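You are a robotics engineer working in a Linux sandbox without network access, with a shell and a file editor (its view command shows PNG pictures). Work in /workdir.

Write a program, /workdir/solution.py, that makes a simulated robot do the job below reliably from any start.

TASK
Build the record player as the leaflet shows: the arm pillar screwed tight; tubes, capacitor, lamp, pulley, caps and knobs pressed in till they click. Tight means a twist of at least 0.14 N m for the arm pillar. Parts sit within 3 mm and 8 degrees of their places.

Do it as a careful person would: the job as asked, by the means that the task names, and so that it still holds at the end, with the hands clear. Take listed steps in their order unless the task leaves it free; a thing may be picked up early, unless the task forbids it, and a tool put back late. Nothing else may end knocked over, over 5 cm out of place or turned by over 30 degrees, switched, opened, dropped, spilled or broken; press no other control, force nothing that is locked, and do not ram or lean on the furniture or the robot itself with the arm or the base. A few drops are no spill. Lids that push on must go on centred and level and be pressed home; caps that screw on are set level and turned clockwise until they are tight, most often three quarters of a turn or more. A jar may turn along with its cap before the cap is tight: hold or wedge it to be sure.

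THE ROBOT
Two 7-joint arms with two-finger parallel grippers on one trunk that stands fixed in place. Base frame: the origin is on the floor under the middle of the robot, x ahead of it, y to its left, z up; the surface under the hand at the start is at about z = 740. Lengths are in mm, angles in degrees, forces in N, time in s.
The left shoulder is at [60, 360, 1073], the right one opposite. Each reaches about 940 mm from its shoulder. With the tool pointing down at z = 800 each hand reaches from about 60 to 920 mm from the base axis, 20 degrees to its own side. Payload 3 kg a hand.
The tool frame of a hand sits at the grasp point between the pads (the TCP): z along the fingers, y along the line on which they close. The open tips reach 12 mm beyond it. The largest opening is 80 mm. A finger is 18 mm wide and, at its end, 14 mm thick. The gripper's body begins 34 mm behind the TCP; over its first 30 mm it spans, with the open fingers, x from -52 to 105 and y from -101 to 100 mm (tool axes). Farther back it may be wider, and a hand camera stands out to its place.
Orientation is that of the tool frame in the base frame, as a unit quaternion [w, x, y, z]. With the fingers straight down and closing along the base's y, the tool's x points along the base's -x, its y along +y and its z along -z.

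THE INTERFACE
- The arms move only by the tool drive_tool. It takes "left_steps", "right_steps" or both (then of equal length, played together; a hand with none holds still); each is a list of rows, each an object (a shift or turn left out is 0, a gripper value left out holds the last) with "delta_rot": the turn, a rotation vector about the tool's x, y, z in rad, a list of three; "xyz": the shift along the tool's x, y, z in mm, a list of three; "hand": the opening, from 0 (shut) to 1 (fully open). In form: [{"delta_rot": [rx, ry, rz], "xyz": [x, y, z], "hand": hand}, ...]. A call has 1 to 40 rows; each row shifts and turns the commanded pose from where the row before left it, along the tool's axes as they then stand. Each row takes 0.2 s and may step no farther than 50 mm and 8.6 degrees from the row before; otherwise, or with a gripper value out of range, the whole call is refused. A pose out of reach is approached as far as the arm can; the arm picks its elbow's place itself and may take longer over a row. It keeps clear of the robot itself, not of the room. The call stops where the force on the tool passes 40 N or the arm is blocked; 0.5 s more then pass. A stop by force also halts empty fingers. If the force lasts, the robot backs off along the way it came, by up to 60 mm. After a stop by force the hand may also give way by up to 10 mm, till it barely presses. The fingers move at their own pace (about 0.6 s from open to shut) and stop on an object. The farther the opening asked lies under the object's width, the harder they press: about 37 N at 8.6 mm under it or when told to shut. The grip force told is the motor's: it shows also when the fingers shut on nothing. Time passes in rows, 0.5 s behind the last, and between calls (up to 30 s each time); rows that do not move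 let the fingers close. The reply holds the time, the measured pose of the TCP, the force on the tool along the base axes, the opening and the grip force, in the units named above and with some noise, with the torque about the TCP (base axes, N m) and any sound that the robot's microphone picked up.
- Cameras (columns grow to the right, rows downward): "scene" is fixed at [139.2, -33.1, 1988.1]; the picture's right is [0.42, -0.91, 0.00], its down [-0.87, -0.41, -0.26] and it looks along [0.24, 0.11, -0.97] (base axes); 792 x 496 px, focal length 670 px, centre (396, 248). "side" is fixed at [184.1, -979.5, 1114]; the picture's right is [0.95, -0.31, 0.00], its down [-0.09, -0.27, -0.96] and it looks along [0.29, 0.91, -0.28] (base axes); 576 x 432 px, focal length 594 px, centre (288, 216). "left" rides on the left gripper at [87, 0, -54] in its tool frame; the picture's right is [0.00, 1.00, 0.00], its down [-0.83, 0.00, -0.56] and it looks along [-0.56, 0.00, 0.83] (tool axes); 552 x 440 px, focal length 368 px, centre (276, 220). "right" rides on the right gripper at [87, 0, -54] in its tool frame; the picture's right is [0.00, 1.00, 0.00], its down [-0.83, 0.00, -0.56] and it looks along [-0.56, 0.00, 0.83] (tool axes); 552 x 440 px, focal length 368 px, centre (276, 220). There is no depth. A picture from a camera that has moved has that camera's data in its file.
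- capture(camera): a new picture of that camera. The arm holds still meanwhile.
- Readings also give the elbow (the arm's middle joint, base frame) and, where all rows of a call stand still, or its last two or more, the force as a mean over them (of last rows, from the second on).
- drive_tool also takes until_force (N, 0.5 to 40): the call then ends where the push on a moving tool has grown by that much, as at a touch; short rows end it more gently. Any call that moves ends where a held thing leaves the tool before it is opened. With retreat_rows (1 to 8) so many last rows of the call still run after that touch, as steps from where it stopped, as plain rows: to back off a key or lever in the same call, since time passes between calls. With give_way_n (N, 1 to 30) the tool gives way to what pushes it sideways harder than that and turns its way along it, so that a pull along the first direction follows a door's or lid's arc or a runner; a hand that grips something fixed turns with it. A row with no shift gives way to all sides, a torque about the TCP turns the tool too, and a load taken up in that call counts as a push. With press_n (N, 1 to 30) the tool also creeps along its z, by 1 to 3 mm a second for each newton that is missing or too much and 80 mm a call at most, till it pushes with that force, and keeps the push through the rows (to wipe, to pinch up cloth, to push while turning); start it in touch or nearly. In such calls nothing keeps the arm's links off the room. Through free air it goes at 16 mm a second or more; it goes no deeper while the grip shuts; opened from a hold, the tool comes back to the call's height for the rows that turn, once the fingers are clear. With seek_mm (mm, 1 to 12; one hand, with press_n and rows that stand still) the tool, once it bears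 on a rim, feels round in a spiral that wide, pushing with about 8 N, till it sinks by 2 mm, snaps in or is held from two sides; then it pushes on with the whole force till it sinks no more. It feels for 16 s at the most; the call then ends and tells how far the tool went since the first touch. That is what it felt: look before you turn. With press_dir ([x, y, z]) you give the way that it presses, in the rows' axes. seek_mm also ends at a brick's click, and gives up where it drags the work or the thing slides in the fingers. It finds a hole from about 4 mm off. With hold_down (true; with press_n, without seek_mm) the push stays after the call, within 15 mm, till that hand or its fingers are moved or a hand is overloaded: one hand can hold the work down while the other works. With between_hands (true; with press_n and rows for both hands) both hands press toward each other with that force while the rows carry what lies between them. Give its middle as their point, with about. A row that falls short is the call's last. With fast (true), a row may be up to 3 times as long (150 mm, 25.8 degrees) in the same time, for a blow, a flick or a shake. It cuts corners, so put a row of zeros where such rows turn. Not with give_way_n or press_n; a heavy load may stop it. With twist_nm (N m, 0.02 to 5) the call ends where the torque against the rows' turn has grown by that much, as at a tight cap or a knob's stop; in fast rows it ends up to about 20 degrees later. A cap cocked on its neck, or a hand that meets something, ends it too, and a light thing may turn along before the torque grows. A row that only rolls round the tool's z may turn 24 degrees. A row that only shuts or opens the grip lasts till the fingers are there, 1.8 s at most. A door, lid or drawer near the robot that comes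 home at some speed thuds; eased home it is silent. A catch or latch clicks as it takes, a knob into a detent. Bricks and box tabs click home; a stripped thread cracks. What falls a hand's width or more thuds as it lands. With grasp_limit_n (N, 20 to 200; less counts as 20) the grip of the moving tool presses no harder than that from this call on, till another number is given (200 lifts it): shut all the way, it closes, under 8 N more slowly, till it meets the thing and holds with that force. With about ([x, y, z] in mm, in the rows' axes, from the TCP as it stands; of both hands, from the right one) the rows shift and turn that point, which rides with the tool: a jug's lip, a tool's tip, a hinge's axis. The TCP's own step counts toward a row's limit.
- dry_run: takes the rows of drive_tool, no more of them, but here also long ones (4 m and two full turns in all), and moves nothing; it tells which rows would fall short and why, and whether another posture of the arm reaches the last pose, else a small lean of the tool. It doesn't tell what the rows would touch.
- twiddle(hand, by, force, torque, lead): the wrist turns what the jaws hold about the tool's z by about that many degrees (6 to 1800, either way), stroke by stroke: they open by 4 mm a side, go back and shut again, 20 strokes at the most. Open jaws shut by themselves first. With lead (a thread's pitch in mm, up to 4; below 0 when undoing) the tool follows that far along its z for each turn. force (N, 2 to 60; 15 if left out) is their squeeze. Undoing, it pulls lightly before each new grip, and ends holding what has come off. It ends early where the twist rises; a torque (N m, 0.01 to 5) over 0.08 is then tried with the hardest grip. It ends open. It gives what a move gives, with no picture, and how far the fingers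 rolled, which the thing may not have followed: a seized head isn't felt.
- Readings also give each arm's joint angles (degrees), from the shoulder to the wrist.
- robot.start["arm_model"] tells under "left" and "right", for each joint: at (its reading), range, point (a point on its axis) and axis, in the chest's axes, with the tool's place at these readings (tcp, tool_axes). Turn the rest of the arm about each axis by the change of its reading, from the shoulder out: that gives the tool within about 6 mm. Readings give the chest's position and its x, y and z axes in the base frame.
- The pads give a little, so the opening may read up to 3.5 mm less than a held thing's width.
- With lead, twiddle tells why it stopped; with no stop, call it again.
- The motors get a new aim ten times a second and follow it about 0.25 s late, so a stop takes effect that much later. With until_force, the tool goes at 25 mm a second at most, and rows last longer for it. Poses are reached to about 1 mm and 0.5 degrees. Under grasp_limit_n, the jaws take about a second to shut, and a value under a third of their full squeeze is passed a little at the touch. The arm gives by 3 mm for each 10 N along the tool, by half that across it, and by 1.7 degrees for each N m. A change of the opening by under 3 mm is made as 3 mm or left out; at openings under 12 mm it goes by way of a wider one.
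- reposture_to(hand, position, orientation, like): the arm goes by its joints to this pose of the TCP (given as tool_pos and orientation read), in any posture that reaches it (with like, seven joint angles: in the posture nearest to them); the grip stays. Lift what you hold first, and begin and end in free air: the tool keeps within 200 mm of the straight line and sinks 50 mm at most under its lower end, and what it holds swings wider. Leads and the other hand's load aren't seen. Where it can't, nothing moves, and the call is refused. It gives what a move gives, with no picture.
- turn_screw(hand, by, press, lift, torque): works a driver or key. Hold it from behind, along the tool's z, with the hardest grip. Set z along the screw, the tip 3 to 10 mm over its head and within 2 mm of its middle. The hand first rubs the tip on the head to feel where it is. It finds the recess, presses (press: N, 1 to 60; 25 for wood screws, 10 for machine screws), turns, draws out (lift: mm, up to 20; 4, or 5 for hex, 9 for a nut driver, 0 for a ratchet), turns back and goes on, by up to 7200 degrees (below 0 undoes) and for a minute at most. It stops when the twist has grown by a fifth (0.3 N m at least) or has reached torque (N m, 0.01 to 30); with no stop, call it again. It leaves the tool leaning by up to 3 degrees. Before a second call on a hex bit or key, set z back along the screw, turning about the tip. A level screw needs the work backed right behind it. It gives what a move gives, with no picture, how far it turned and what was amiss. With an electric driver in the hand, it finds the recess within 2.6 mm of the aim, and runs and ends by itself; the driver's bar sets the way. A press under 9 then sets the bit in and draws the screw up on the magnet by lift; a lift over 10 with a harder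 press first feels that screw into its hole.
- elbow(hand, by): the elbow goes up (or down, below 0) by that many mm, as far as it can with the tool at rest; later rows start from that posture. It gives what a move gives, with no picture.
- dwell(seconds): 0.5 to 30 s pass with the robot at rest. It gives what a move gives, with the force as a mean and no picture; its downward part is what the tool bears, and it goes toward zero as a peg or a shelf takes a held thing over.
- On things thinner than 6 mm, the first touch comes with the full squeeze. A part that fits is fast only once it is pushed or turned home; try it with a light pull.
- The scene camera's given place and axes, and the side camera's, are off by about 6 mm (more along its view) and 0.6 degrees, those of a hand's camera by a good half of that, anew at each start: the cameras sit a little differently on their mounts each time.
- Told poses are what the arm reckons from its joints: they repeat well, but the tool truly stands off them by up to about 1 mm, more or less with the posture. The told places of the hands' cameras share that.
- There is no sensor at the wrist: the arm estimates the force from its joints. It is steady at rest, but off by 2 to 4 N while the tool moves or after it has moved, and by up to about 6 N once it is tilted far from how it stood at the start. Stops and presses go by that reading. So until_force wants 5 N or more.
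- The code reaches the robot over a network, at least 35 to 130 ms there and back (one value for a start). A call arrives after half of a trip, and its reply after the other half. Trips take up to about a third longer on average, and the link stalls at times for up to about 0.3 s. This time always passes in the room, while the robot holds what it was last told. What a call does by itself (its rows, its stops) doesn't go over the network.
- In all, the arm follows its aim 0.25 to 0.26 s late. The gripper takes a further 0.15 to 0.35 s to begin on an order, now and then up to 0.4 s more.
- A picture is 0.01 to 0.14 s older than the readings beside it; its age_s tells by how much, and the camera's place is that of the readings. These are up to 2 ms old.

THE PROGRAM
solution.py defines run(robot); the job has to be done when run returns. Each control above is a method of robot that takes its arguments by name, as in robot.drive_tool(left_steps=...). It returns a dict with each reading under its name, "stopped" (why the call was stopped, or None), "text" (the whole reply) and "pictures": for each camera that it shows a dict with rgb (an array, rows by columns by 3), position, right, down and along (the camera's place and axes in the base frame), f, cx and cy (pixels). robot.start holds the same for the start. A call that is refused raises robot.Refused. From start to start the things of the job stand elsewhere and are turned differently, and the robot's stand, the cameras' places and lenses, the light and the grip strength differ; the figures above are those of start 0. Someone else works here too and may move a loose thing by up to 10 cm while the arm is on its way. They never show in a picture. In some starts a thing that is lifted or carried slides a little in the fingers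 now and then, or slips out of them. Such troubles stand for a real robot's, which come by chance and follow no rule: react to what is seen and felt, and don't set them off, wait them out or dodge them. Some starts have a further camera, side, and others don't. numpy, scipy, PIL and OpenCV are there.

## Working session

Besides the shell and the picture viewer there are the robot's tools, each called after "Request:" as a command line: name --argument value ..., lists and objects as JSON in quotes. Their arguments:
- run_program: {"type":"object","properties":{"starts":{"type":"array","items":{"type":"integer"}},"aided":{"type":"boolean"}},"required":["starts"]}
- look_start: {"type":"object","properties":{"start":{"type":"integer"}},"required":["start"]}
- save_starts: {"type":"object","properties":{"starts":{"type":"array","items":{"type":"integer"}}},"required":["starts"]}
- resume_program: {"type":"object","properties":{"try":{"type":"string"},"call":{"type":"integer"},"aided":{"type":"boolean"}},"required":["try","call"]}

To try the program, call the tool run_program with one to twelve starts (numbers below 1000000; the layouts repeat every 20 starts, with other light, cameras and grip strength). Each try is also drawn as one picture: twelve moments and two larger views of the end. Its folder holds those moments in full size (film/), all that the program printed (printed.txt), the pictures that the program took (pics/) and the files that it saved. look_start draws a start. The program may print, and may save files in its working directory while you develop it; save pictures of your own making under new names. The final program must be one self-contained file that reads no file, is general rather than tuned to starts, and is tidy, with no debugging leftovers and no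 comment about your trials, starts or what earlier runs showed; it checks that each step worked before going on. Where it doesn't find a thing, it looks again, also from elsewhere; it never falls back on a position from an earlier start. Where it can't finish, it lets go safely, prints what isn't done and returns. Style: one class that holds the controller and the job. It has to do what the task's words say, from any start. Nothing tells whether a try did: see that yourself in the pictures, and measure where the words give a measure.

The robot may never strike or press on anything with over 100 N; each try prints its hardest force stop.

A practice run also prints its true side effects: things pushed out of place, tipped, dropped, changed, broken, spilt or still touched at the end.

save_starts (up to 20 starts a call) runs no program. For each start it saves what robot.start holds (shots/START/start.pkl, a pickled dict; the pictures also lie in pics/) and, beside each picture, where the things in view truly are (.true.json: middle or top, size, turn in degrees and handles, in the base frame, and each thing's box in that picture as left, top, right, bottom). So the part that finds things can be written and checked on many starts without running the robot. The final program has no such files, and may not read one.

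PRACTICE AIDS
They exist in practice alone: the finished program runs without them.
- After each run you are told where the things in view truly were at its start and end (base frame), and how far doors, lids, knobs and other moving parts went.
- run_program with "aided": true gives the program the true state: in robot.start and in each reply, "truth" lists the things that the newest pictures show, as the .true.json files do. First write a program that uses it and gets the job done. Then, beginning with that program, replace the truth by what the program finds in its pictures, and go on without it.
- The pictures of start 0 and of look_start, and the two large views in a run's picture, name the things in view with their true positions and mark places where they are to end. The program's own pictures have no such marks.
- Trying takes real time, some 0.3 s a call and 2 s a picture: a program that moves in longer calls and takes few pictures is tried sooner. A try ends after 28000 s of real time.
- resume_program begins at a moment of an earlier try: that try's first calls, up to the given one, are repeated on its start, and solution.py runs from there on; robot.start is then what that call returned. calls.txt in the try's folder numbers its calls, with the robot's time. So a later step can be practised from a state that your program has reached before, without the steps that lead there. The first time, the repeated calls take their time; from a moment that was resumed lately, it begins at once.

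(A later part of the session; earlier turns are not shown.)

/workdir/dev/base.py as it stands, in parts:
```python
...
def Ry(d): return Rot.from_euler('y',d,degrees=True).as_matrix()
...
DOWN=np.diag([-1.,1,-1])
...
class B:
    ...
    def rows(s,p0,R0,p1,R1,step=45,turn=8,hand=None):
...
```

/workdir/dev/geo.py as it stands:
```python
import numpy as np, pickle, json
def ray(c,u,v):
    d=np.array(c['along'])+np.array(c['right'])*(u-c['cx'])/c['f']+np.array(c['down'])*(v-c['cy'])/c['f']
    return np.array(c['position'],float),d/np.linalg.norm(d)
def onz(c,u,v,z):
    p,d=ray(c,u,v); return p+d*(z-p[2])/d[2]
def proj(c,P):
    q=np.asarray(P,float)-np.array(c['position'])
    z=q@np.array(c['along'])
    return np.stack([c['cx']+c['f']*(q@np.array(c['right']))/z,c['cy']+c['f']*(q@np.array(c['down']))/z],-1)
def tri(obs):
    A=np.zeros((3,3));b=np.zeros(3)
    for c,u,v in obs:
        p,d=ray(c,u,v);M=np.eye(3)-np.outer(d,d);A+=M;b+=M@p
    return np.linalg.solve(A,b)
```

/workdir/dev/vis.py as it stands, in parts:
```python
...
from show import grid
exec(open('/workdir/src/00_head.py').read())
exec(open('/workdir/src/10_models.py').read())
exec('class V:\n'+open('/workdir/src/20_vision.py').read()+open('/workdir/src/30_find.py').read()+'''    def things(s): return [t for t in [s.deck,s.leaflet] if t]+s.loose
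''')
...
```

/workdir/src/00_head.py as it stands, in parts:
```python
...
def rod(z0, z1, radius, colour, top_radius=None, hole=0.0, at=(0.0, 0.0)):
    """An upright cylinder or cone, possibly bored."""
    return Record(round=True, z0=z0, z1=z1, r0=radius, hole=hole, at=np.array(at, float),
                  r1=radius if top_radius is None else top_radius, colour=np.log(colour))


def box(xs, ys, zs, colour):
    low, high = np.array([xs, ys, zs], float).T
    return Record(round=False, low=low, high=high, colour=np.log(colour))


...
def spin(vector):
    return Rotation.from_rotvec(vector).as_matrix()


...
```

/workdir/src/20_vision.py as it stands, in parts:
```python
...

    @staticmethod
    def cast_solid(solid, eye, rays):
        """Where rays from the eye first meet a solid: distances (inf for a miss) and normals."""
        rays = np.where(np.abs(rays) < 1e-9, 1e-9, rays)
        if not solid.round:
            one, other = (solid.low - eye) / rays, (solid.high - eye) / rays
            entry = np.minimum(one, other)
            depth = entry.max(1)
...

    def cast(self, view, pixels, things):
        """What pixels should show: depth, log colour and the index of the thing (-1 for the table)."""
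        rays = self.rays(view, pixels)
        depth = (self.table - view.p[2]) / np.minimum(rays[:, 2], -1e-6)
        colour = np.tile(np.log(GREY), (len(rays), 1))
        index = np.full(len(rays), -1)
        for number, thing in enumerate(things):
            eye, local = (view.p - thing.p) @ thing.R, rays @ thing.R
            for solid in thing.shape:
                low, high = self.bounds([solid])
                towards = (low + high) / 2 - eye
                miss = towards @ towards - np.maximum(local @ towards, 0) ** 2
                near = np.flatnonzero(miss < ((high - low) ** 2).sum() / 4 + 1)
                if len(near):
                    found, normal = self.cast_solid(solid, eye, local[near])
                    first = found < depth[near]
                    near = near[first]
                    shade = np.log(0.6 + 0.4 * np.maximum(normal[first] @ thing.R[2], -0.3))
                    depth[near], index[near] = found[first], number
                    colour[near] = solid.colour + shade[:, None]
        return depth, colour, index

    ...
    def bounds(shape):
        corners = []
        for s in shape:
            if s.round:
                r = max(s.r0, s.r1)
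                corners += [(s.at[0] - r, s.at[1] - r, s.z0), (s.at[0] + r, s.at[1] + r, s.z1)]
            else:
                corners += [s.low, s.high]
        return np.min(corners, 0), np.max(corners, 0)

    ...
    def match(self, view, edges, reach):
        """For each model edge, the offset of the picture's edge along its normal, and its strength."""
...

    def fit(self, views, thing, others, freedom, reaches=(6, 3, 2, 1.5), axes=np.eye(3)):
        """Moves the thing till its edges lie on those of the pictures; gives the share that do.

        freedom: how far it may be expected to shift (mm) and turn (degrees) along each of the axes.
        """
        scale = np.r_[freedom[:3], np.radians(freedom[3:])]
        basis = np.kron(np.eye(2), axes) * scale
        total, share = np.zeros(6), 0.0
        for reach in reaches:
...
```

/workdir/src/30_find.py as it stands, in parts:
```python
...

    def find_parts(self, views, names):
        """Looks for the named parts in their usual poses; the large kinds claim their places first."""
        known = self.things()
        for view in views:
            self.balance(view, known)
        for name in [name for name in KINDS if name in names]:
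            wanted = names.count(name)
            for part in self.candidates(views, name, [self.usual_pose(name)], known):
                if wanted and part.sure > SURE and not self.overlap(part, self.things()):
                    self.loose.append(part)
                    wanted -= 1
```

View /workdir/view/a.png

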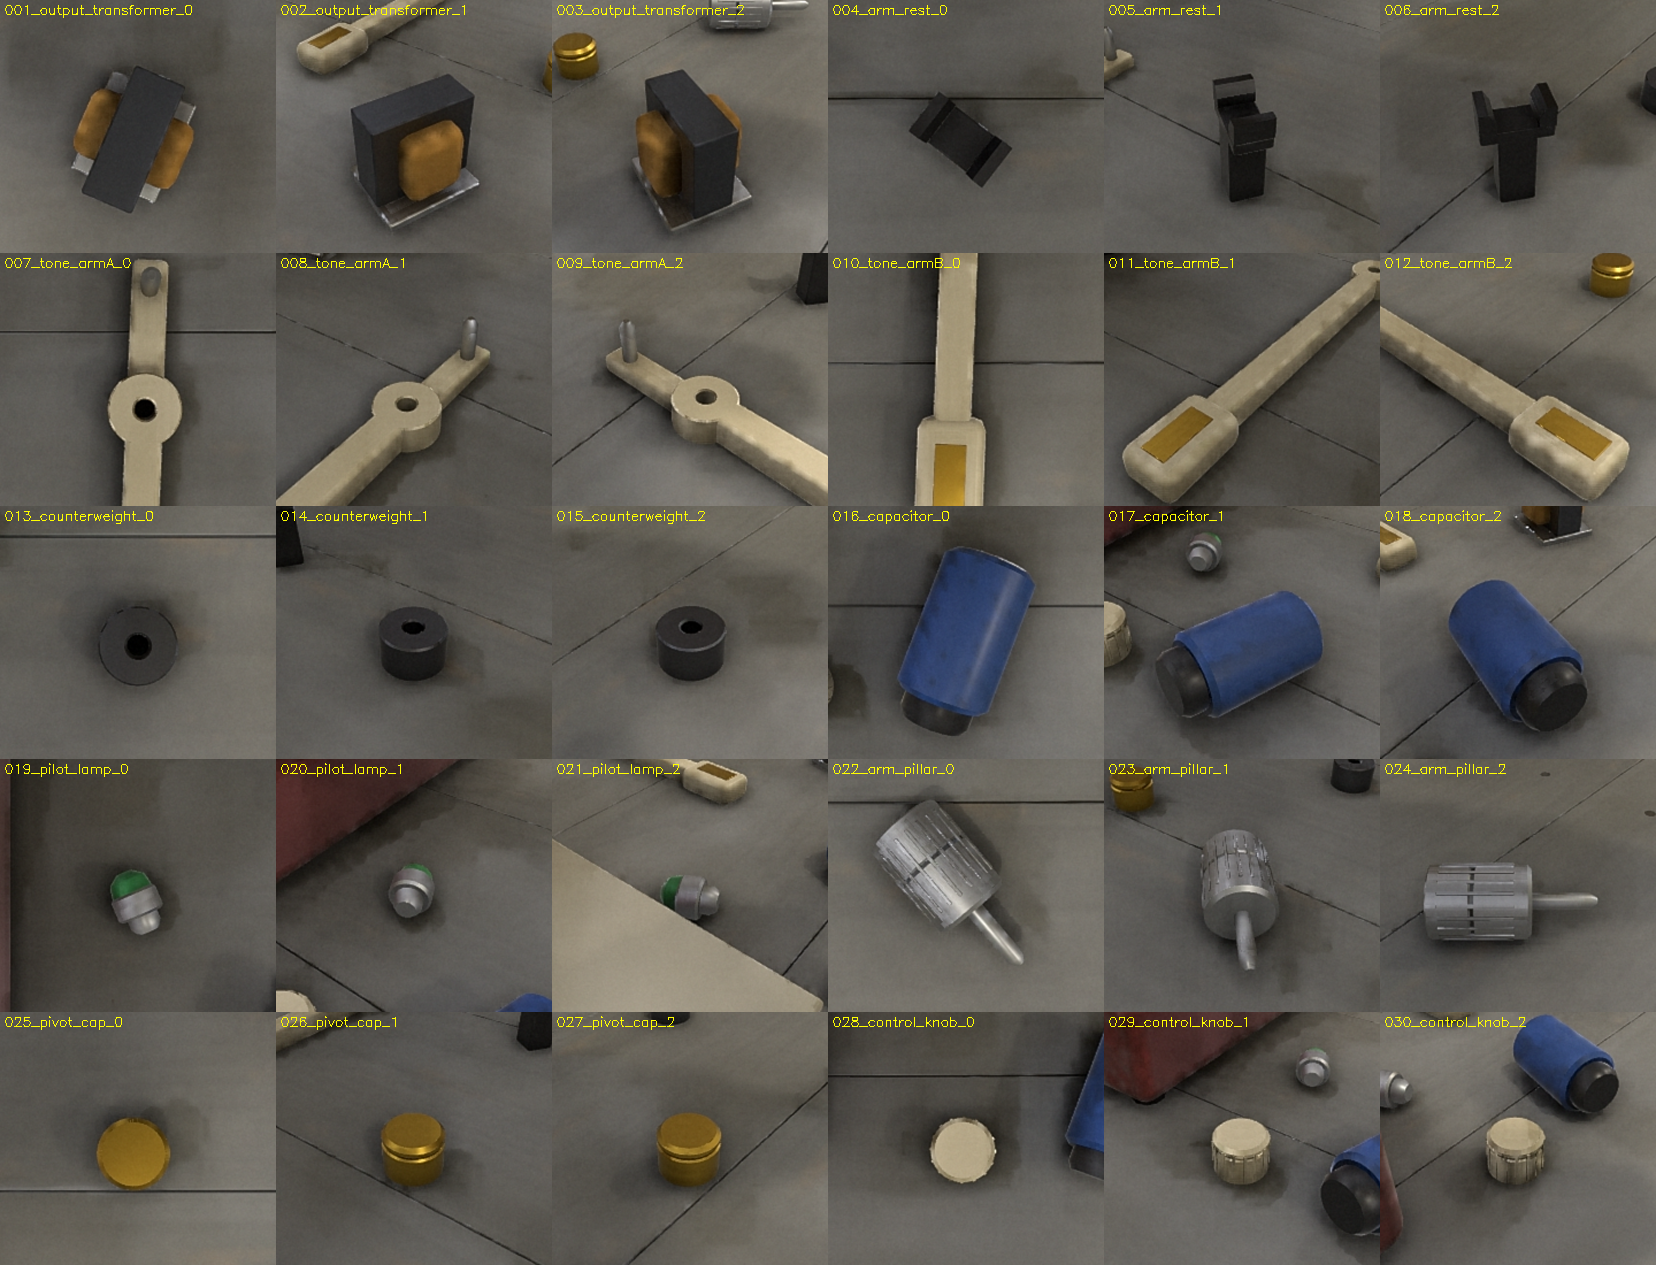

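View /workdir/view/b.png

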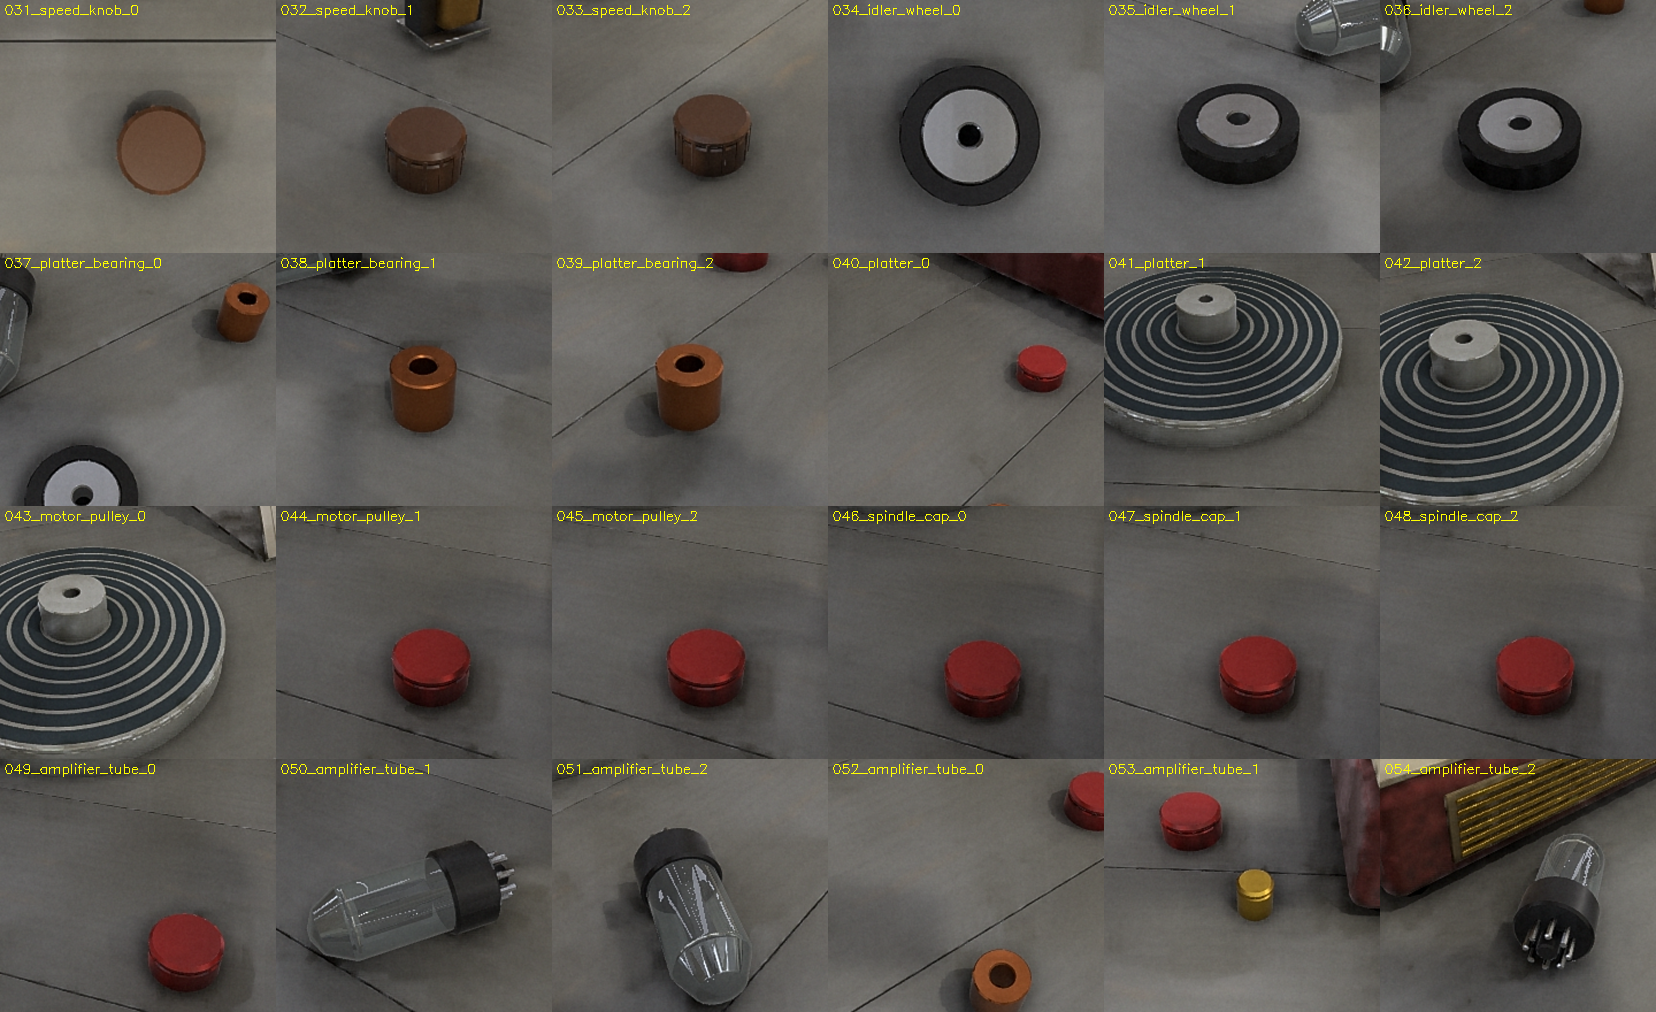

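```bash
cd /workdir
python3 - <<'EOF'
import re
s=open('src/00_head.py').read()
s=s.replace('''    return Record(round=True, z0=z0, z1=z1, r0=radius, hole=hole, at=np.array(at, float),
                  r1=radius if top_radius is None else top_radius, colour=np.log(colour))
''','''    top_radius = radius if top_radius is None else top_radius
    at, widest = np.array(at, float), max(radius, top_radius)
    return Record(round=True, z0=z0, z1=z1, r0=radius, r1=top_radius, hole=hole, at=at,
                  low=np.r_[at - widest, z0], high=np.r_[at + widest, z1], colour=np.log(colour))
''')
open('src/00_head.py','w').write(s)
s=open('src/20_vision.py').read()
a=s.index('        corners = []\n        for s in shape:\n            if s.round:')
b=s.index('    @staticmethod\n    def rays')
s=s[:a]+'        return np.min([solid.low for solid in shape], 0), np.max([solid.high for solid in shape], 0)\n\n'+s[b:]
s=s.replace('''                low, high = self.bounds([solid])
                towards = (low + high) / 2 - eye
                miss = towards @ towards - np.maximum(local @ towards, 0) ** 2
                near = np.flatnonzero(miss < ((high - low) ** 2).sum() / 4 + 1)
''','''                near = reached[self.may_hit(solid.low, solid.high, eye, local[reached])]
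''').replace('''            for solid in thing.shape:
                near = reached''','''            reached = np.flatnonzero(self.may_hit(*self.bounds(thing.shape), eye, local))
            for solid in thing.shape if len(reached) else ():
                near = reached''').replace('''    def cast(self, view''','''    @staticmethod
    def may_hit(low, high, eye, rays):
        """Which rays pass through the ball round a box."""
        towards = (low + high) / 2 - eye
        return towards @ towards - np.maximum(rays @ towards, 0) ** 2 < (high - low) @ (high - low) / 4 + 1

    def cast(self, view''')
a=s.index('    def fit(self')
s=s[:a]+'''    def mismatch(self, view, thing, others, reach):
        """The offsets and strengths of a thing's edges, and how they change as it shifts and turns."""
        edges = self.edges(view, thing, others)
        if not len(edges.pixels):
            return np.zeros(0), np.zeros(0), np.zeros((0, 3)), np.zeros((0, 3))
        local = (edges.points - view.p) @ view.R
        slant = (edges.normals * local[:, :2]).sum(1) / local[:, 2]
        push = np.c_[edges.normals, -slant] * view.f / local[:, 2:] @ view.R.T
        return *self.match(view, edges, reach), push, edges.points

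    @staticmethod
    def solve(rows, offset, strength, reach, sofar):
        """The step that best removes the offsets, heedless of stray ones, and the share of edges that then fit."""
        trust, step = np.clip((strength - 0.05) / 0.25, 0, 1), np.zeros(len(sofar))
        for width in reach * np.array([1, 0.6, 0.4, 0.3, 0.3]):
            weight = trust / (1 + ((offset - rows @ step) / width) ** 2) ** 2
            step = np.linalg.solve(rows.T @ (rows * weight[:, None]) + np.eye(len(step)), rows.T @ (weight * offset) - sofar)
        fits = np.clip(strength / 0.15, 0, 1) * (np.abs(offset - rows @ step) < 1.2)
        return step, float(fits.sum() / max(len(fits), 1))

    def fit(self, views, thing, others, freedom, reaches=(6, 3, 2, 1.5), axes=np.eye(3), pivot=None):
        """Moves the thing till its edges lie on those of the pictures; gives the share that do.

        freedom: how far it may be expected to shift (mm) and turn (degrees) along each of the axes.
        """
        basis = np.kron(np.eye(2), axes) * np.r_[freedom[:3], np.radians(freedom[3:])]
        pivot = thing.p if pivot is None else pivot
        total, share = np.zeros(6), 0.0
        for reach in reaches:
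            found = [self.mismatch(view, thing, others + [view.fingers], reach) for view in views]
            offset, strength, push, points = map(np.concatenate, zip(*found))
            step, share = self.solve(np.c_[push, np.cross(points - pivot, push)] @ basis, offset, strength, reach, total)
            total += step
            shift, rotation = (basis @ step)[:3], spin((basis @ step)[3:])
            thing.p, thing.R, pivot = pivot + shift + rotation @ (thing.p - pivot), rotation @ thing.R, pivot + shift
        return share

'''
open('src/20_vision.py','w').write(s)
s=open('src/30_find.py').read()
a=s.index('    @staticmethod\n    def distance'); b=s.index('    def find_parts')
s=s[:a]+s[b:]
open('src/30_find.py','w').write(s)
EOF
cat dev/hand.py; cat dev/e3.py; tail -40 runs/005_start0/printed.txt | cut -c1-220
```

```text
import sys,pickle,glob,numpy as np,cv2
sys.path.insert(0,'dev')
from geo import *; from show import grid
from PIL import Image
out=[]
for f,ax in (('001_ga',0),('003_gb',1)):
    d=pickle.load(open(f'runs/005_start0/shot_{f}.pkl','rb')); p,R=d['pose_left']
    s=3.5
    u,v=np.meshgrid(np.arange(-115,115,1/s),np.arange(-190,25,1/s))
    L=np.zeros(u.shape+(3,)); L[...,ax]=u; L[...,2]=v
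    uv=proj(d,L@R.T+p)-.5
    im=cv2.remap(d['rgb'],uv[...,0].astype('f4'),uv[...,1].astype('f4'),cv2.INTER_CUBIC)
    im=(255*(im/255)**.7).astype('u1')
    for x in range(-100,115,20):
        cv2.line(im,(int((x+115)*s),0),(int((x+115)*s),im.shape[0]),(0,255,255),1); cv2.putText(im,str(x),(int((x+115)*s),12),0,.4,(255,255,0))
    for z in range(-180,25,20):
        cv2.line(im,(0,int((z+190)*s)),(im.shape[1],int((z+190)*s)),(0,255,255),1); cv2.putText(im,str(z),(0,int((z+190)*s)),0,.4,(255,255,0))
    out.append(im); print(R.T@(d['position']-p))
a=np.hstack(out)
d=pickle.load(open(f'runs/005_start0/shot_003_gb.pkl','rb'))
z=[cv2.resize(d['rgb'][20:135,50:150],None,fx=4,fy=4,interpolation=cv2.INTER_CUBIC),cv2.resize(d['rgb'][20:135,400:500],None,fx=4,fy=4,interpolation=cv2.INTER_CUBIC)]
d=pickle.load(open(f'runs/003_start0/shot_014_deck.pkl','rb'))['rgb'][::-1,::-1]
z+=[cv2.resize(d[20:135,50:150],None,fx=4,fy=4,interpolation=cv2.INTER_CUBIC),cv2.resize(d[20:135,400:500],None,fx=4,fy=4,interpolation=cv2.INTER_CUBIC)]
z=(255*(np.hstack(z)/255)**.45).astype('u1')
Image.fromarray(np.vstack([a[:,:1600],z])).save('view/a.png')
def run(robot):
    b=B(robot); b.verbose=True
    repost(b,'left',[450,330,1050],DOWN); print(b.last['text'].split('chest axes')[1])
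    repost(b,'right',[500,-350,950],DOWN)
    h='right'
    # behaviour of small rows
    for d in [(0,0,0),(0,0,0),(.3,0,0),(.3,0,0),(.3,0,0),(.3,0,0),(-.3,0,0),(-.3,0,0),(-.3,0,0),(0,.5,0),(0,.5,0),(0,-.5,0),(0,-.5,0),(0,0,1),(0,0,-1),(20,0,0),(0,0,0),(-20,0,0),(0,0,0)]:
        p0,_=b.pose(h); b.drive(h,[dict(xyz=list(d))]); p1,_=b.pose(h); print(d,DOWN.T@(p1-p0),p1,b.last['time'])
    p0,_=b.pose(h); b.last=robot.dwell(seconds=2); print('dwell',b.pose(h)[0]-p0)
    b.verbose=False
    # pictures of the left gripper by the right camera
    for yaw,tag in((0,'a'),(90,'b'),(-90,'c'),(-170,'d')):
        RL=Rz(yaw)@DOWN
        repost(b,'left',[480,150,1000],RL)
        if tag=='d': b.drive('left',[dict(hand=0)])
        R=Rz(90)@Ry(-56)@DOWN
        repost(b,'right',b.campose([480,150,1040],300,R),R); b.shot('right','g'+tag)
        b.shot('side','s'+tag)
        if tag in 'bd':
            R=Rz(90)@Ry(-56)@DOWN
            repost(b,'right',b.campose([480,150,1010],150 if tag=='b' else 240,R),R); b.shot('right','n'+tag)
            repost(b,'right',b.campose([480,150,1040],300,R),R)
    b.shot('left','closed')
    b.drive('left',[dict(hand=.3)]); b.shot('left','w24')
    repost(b,'left',[450,330,1050],DOWN)
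    # envelope: lower the tilted hand on to the bare table
    b.drive('right',[dict(hand=.3)])
    for tilt in(0,15,25,30,35,45,-20,-35,-45,-52,-58,-64,-72):
        R=Rz(-60 if tilt<=0 else -90)@Ry(tilt)@DOWN
        P=np.array([480,-640,0]) 
        a=np.radians(tilt)
        z=740+max(15,105*np.sin(a)-34*np.cos(a),-52*np.sin(a)-34*np.cos(a))+8
        repost(b,'right',P+[0,0,z+50],R); b.move('right',P+[0,0,z],R)
        r=b.move('right',P+[0,0,738],R,step=1,until_force=6)
        print('tilt',tilt,'h',b.pose('right')[0][2]-740,r['right_contact_force'],r['right_wrist_torque'],r['right_joint angles'])
        b.move('right',P+[0,0,z+60],R)
(20, 0, 0) [19.8 -0.2  0.2] [ 480.2 -350.1  949.9] 15.1
(0, 0, 0) [ 0.  -0.1 -0.1] [ 480.2 -350.2  950. ] 15.9
(-20, 0, 0) [-19.5  -0.1   0.8] [ 499.7 -350.3  949.2] 16.8
(0, 0, 0) [ 0.   0.2 -0.3] [ 499.7 -350.1  949.5] 17.6
dwell [0. 0. 0.]
REFUSED right [ 480.     93.42 1051.49] [  39.13    4.6     2.56  125.62   83.25   38.41 -113.73] it found no way there; nothing moved
tilt 0 h -2.5 [-0.6, 1.0, 0.2] [0.01, 0.02, 0.09] [-32.7, 32.5, -0.8, 132.9, 1.8, 14.3, 25.1]
tilt 15 h -3.5 [0.3, 0.1, -0.3] [-0.01, 0.13, 0.02] [-38.8, 34.2, 3.4, 125.9, 20.5, 30.4, 35.8]
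tilt 25 h -1.7999999999999545 [0.6, 0.3, -0.8] [-0.13, 0.13, 0.15] [-42.0, 36.3, 3.9, 120.6, 25.8, 42.3, 29.4]
tilt 30 h -1.5 [1.3, 0.0, -1.5] [0.11, 0.29, 0.13] [-43.1, 37.9, 3.6, 117.5, 28.2, 48.0, 26.6]
tilt 35 h -2.0 [0.8, 0.2, -1.0] [-0.13, 0.08, 0.06] [-43.7, 39.9, 2.8, 114.1, 29.6, 54.3, 25.3]
tilt 45 h -1.7999999999999545 [1.8, 0.0, -1.0] [0.08, 0.34, 0.11] [-47.4, 44.5, 4.0, 107.5, 31.0, 65.9, 23.7]
tilt -20 h -0.8999999999999773 [-0.7, -0.5, 0.4] [0.05, -0.03, 0.0] [-9.4, 37.2, -21.7, 140.9, -7.1, -13.3, 41.9]
STOPPED stopped in row 13 (right hand): the force on the tool changed by as much as was asked; the commanded pose now lies on the row's line, as far along as 
tilt -35 h 14.0 [-0.2, -1.2, 0.8] [0.23, 0.05, -0.06] [2.8, 43.0, -26.1, 144.3, 14.2, -29.6, 33.0]
IK fail right [ 480 -640  813] [ 16.69  41.44 -36.46 149.43  20.37 -33.    34.01] [23.93]
STOPPED stopped in row 2 (right hand): the force on the tool passed its limit at 152 N (the readings are from after the stop); the commanded pose is now the m
right move [ 480. -640.  763.] err [-0.1 -0.1  8.8] [0.23 0.71 0.35] F [-0.9, -1.8, 1.2] q [41.1, 63.0, -54.4, 127.3, 159.3, 11.3, -83.9] t 142.0
STOPPED stopped in row 3 (right hand): the force on the tool changed by as much as was asked; the commanded pose now lies on the row's line, as far along as t
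tilt -45 h 31.899999999999977 [-0.9, -0.9, 2.9] [0.45, -0.05, -0.03] [41.5, 63.3, -54.6, 127.4, 159.5, 11.4, -83.8]
IK fail right [ 480.   -640.    818.04] [ 28.5   51.79 -46.32 150.59  16.65 -33.    48.84] [64.33]
STOPPED stopped in row 2 (right hand): the force on the tool passed its limit at 94 N (the readings are from after the stop); the commanded pose is now the me
right move [ 480.   -640.    768.04] err [-0.6   0.2  16.46] [-0.01  0.25  0.03] F [0.0, -1.4, 1.8] q [54.9, 80.0, -59.4, 131.0, 156.4, 16.5, -62.7] t 146.4
STOPPED stopped in row 5 (right hand): the force on the tool changed by as much as was asked; the commanded pose now lies on the row's line, as far along as t
tilt -52 h 44.0 [1.1, -1.6, 2.1] [0.37, 0.14, -0.24] [54.7, 79.7, -59.3, 131.0, 156.0, 16.5, -62.5]
IK fail right [ 480.   -640.    824.08] [ 37.93  62.87 -53.1  151.46  14.65 -33.    62.57] [81.14]
STOPPED stopped in row 2 (right hand): the force on the tool passed its limit at 95 N (the readings are from after the stop); the commanded pose is now the me
right move [ 480.   -640.    774.08] err [-0.6  -2.1  16.32] [0.26 2.73 0.17] F [-0.1, -1.4, 0.2] q [62.5, 92.3, -59.9, 132.8, 151.4, 19.8, -45.1] t 151.1
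STOPPED stopped in row 4 (right hand): the force on the tool changed by as much as was asked; the commanded pose now lies on the row's line, as far along as t
tilt -58 h 51.39999999999998 [1.8, -2.6, 3.2] [0.42, 0.21, -0.26] [62.9, 92.9, -59.8, 132.8, 152.1, 19.5, -45.0]
IK fail right [ 480.   -640.    829.83] [ 46.14  75.16 -57.48 151.99  13.86 -33.    76.21] [80.89]
STOPPED stopped in row 2 (right hand): the force on the tool passed its limit at 40 N (the readings are from after the stop); the commanded pose is now the me
right move [ 480.   -640.    779.83] err [-0.1   0.3  27.47] [ 0.35  0.21 -0.14] F [-0.1, -1.2, 2.3] q [66.7, 98.4, -59.8, 132.0, 160.0, 14.6, -47.0] t 155.3
STOPPED stopped in row 5 (right hand): the force on the tool changed by as much as was asked; the commanded pose now lies on the row's line, as far along as t
tilt -64 h 66.89999999999998 [0.1, -1.8, 2.4] [0.3, 0.07, -0.12] [66.3, 97.8, -59.9, 131.9, 160.4, 14.6, -47.8]
IK fail right [ 480.   -640.    836.95] [ 55.29  90.51 -59.46 152.14  15.4  -33.    91.05] [54.97]
STOPPED stopped in row 2 (right hand): the force on the tool passed its limit at 88 N (the readings are from after the stop); the commanded pose is now the me
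right move [ 480.   -640.    786.95] err [-0.1  -0.1  34.85] [-0.2   0.31  0.11] F [0.5, -1.0, 2.9] q [-119.2, -85.6, 114.6, 132.4, -156.5, 13.0, -104.1] t 168.7
STOPPED stopped in row 4 (right hand): the force on the tool changed by as much as was asked; the commanded pose now lies on the row's line, as far along as t
tilt -72 h 81.39999999999998 [-0.2, -1.5, 2.2] [0.18, 0.23, -0.16] [-120.5, -82.6, 114.4, 133.0, -153.6, 14.2, -109.9]
```

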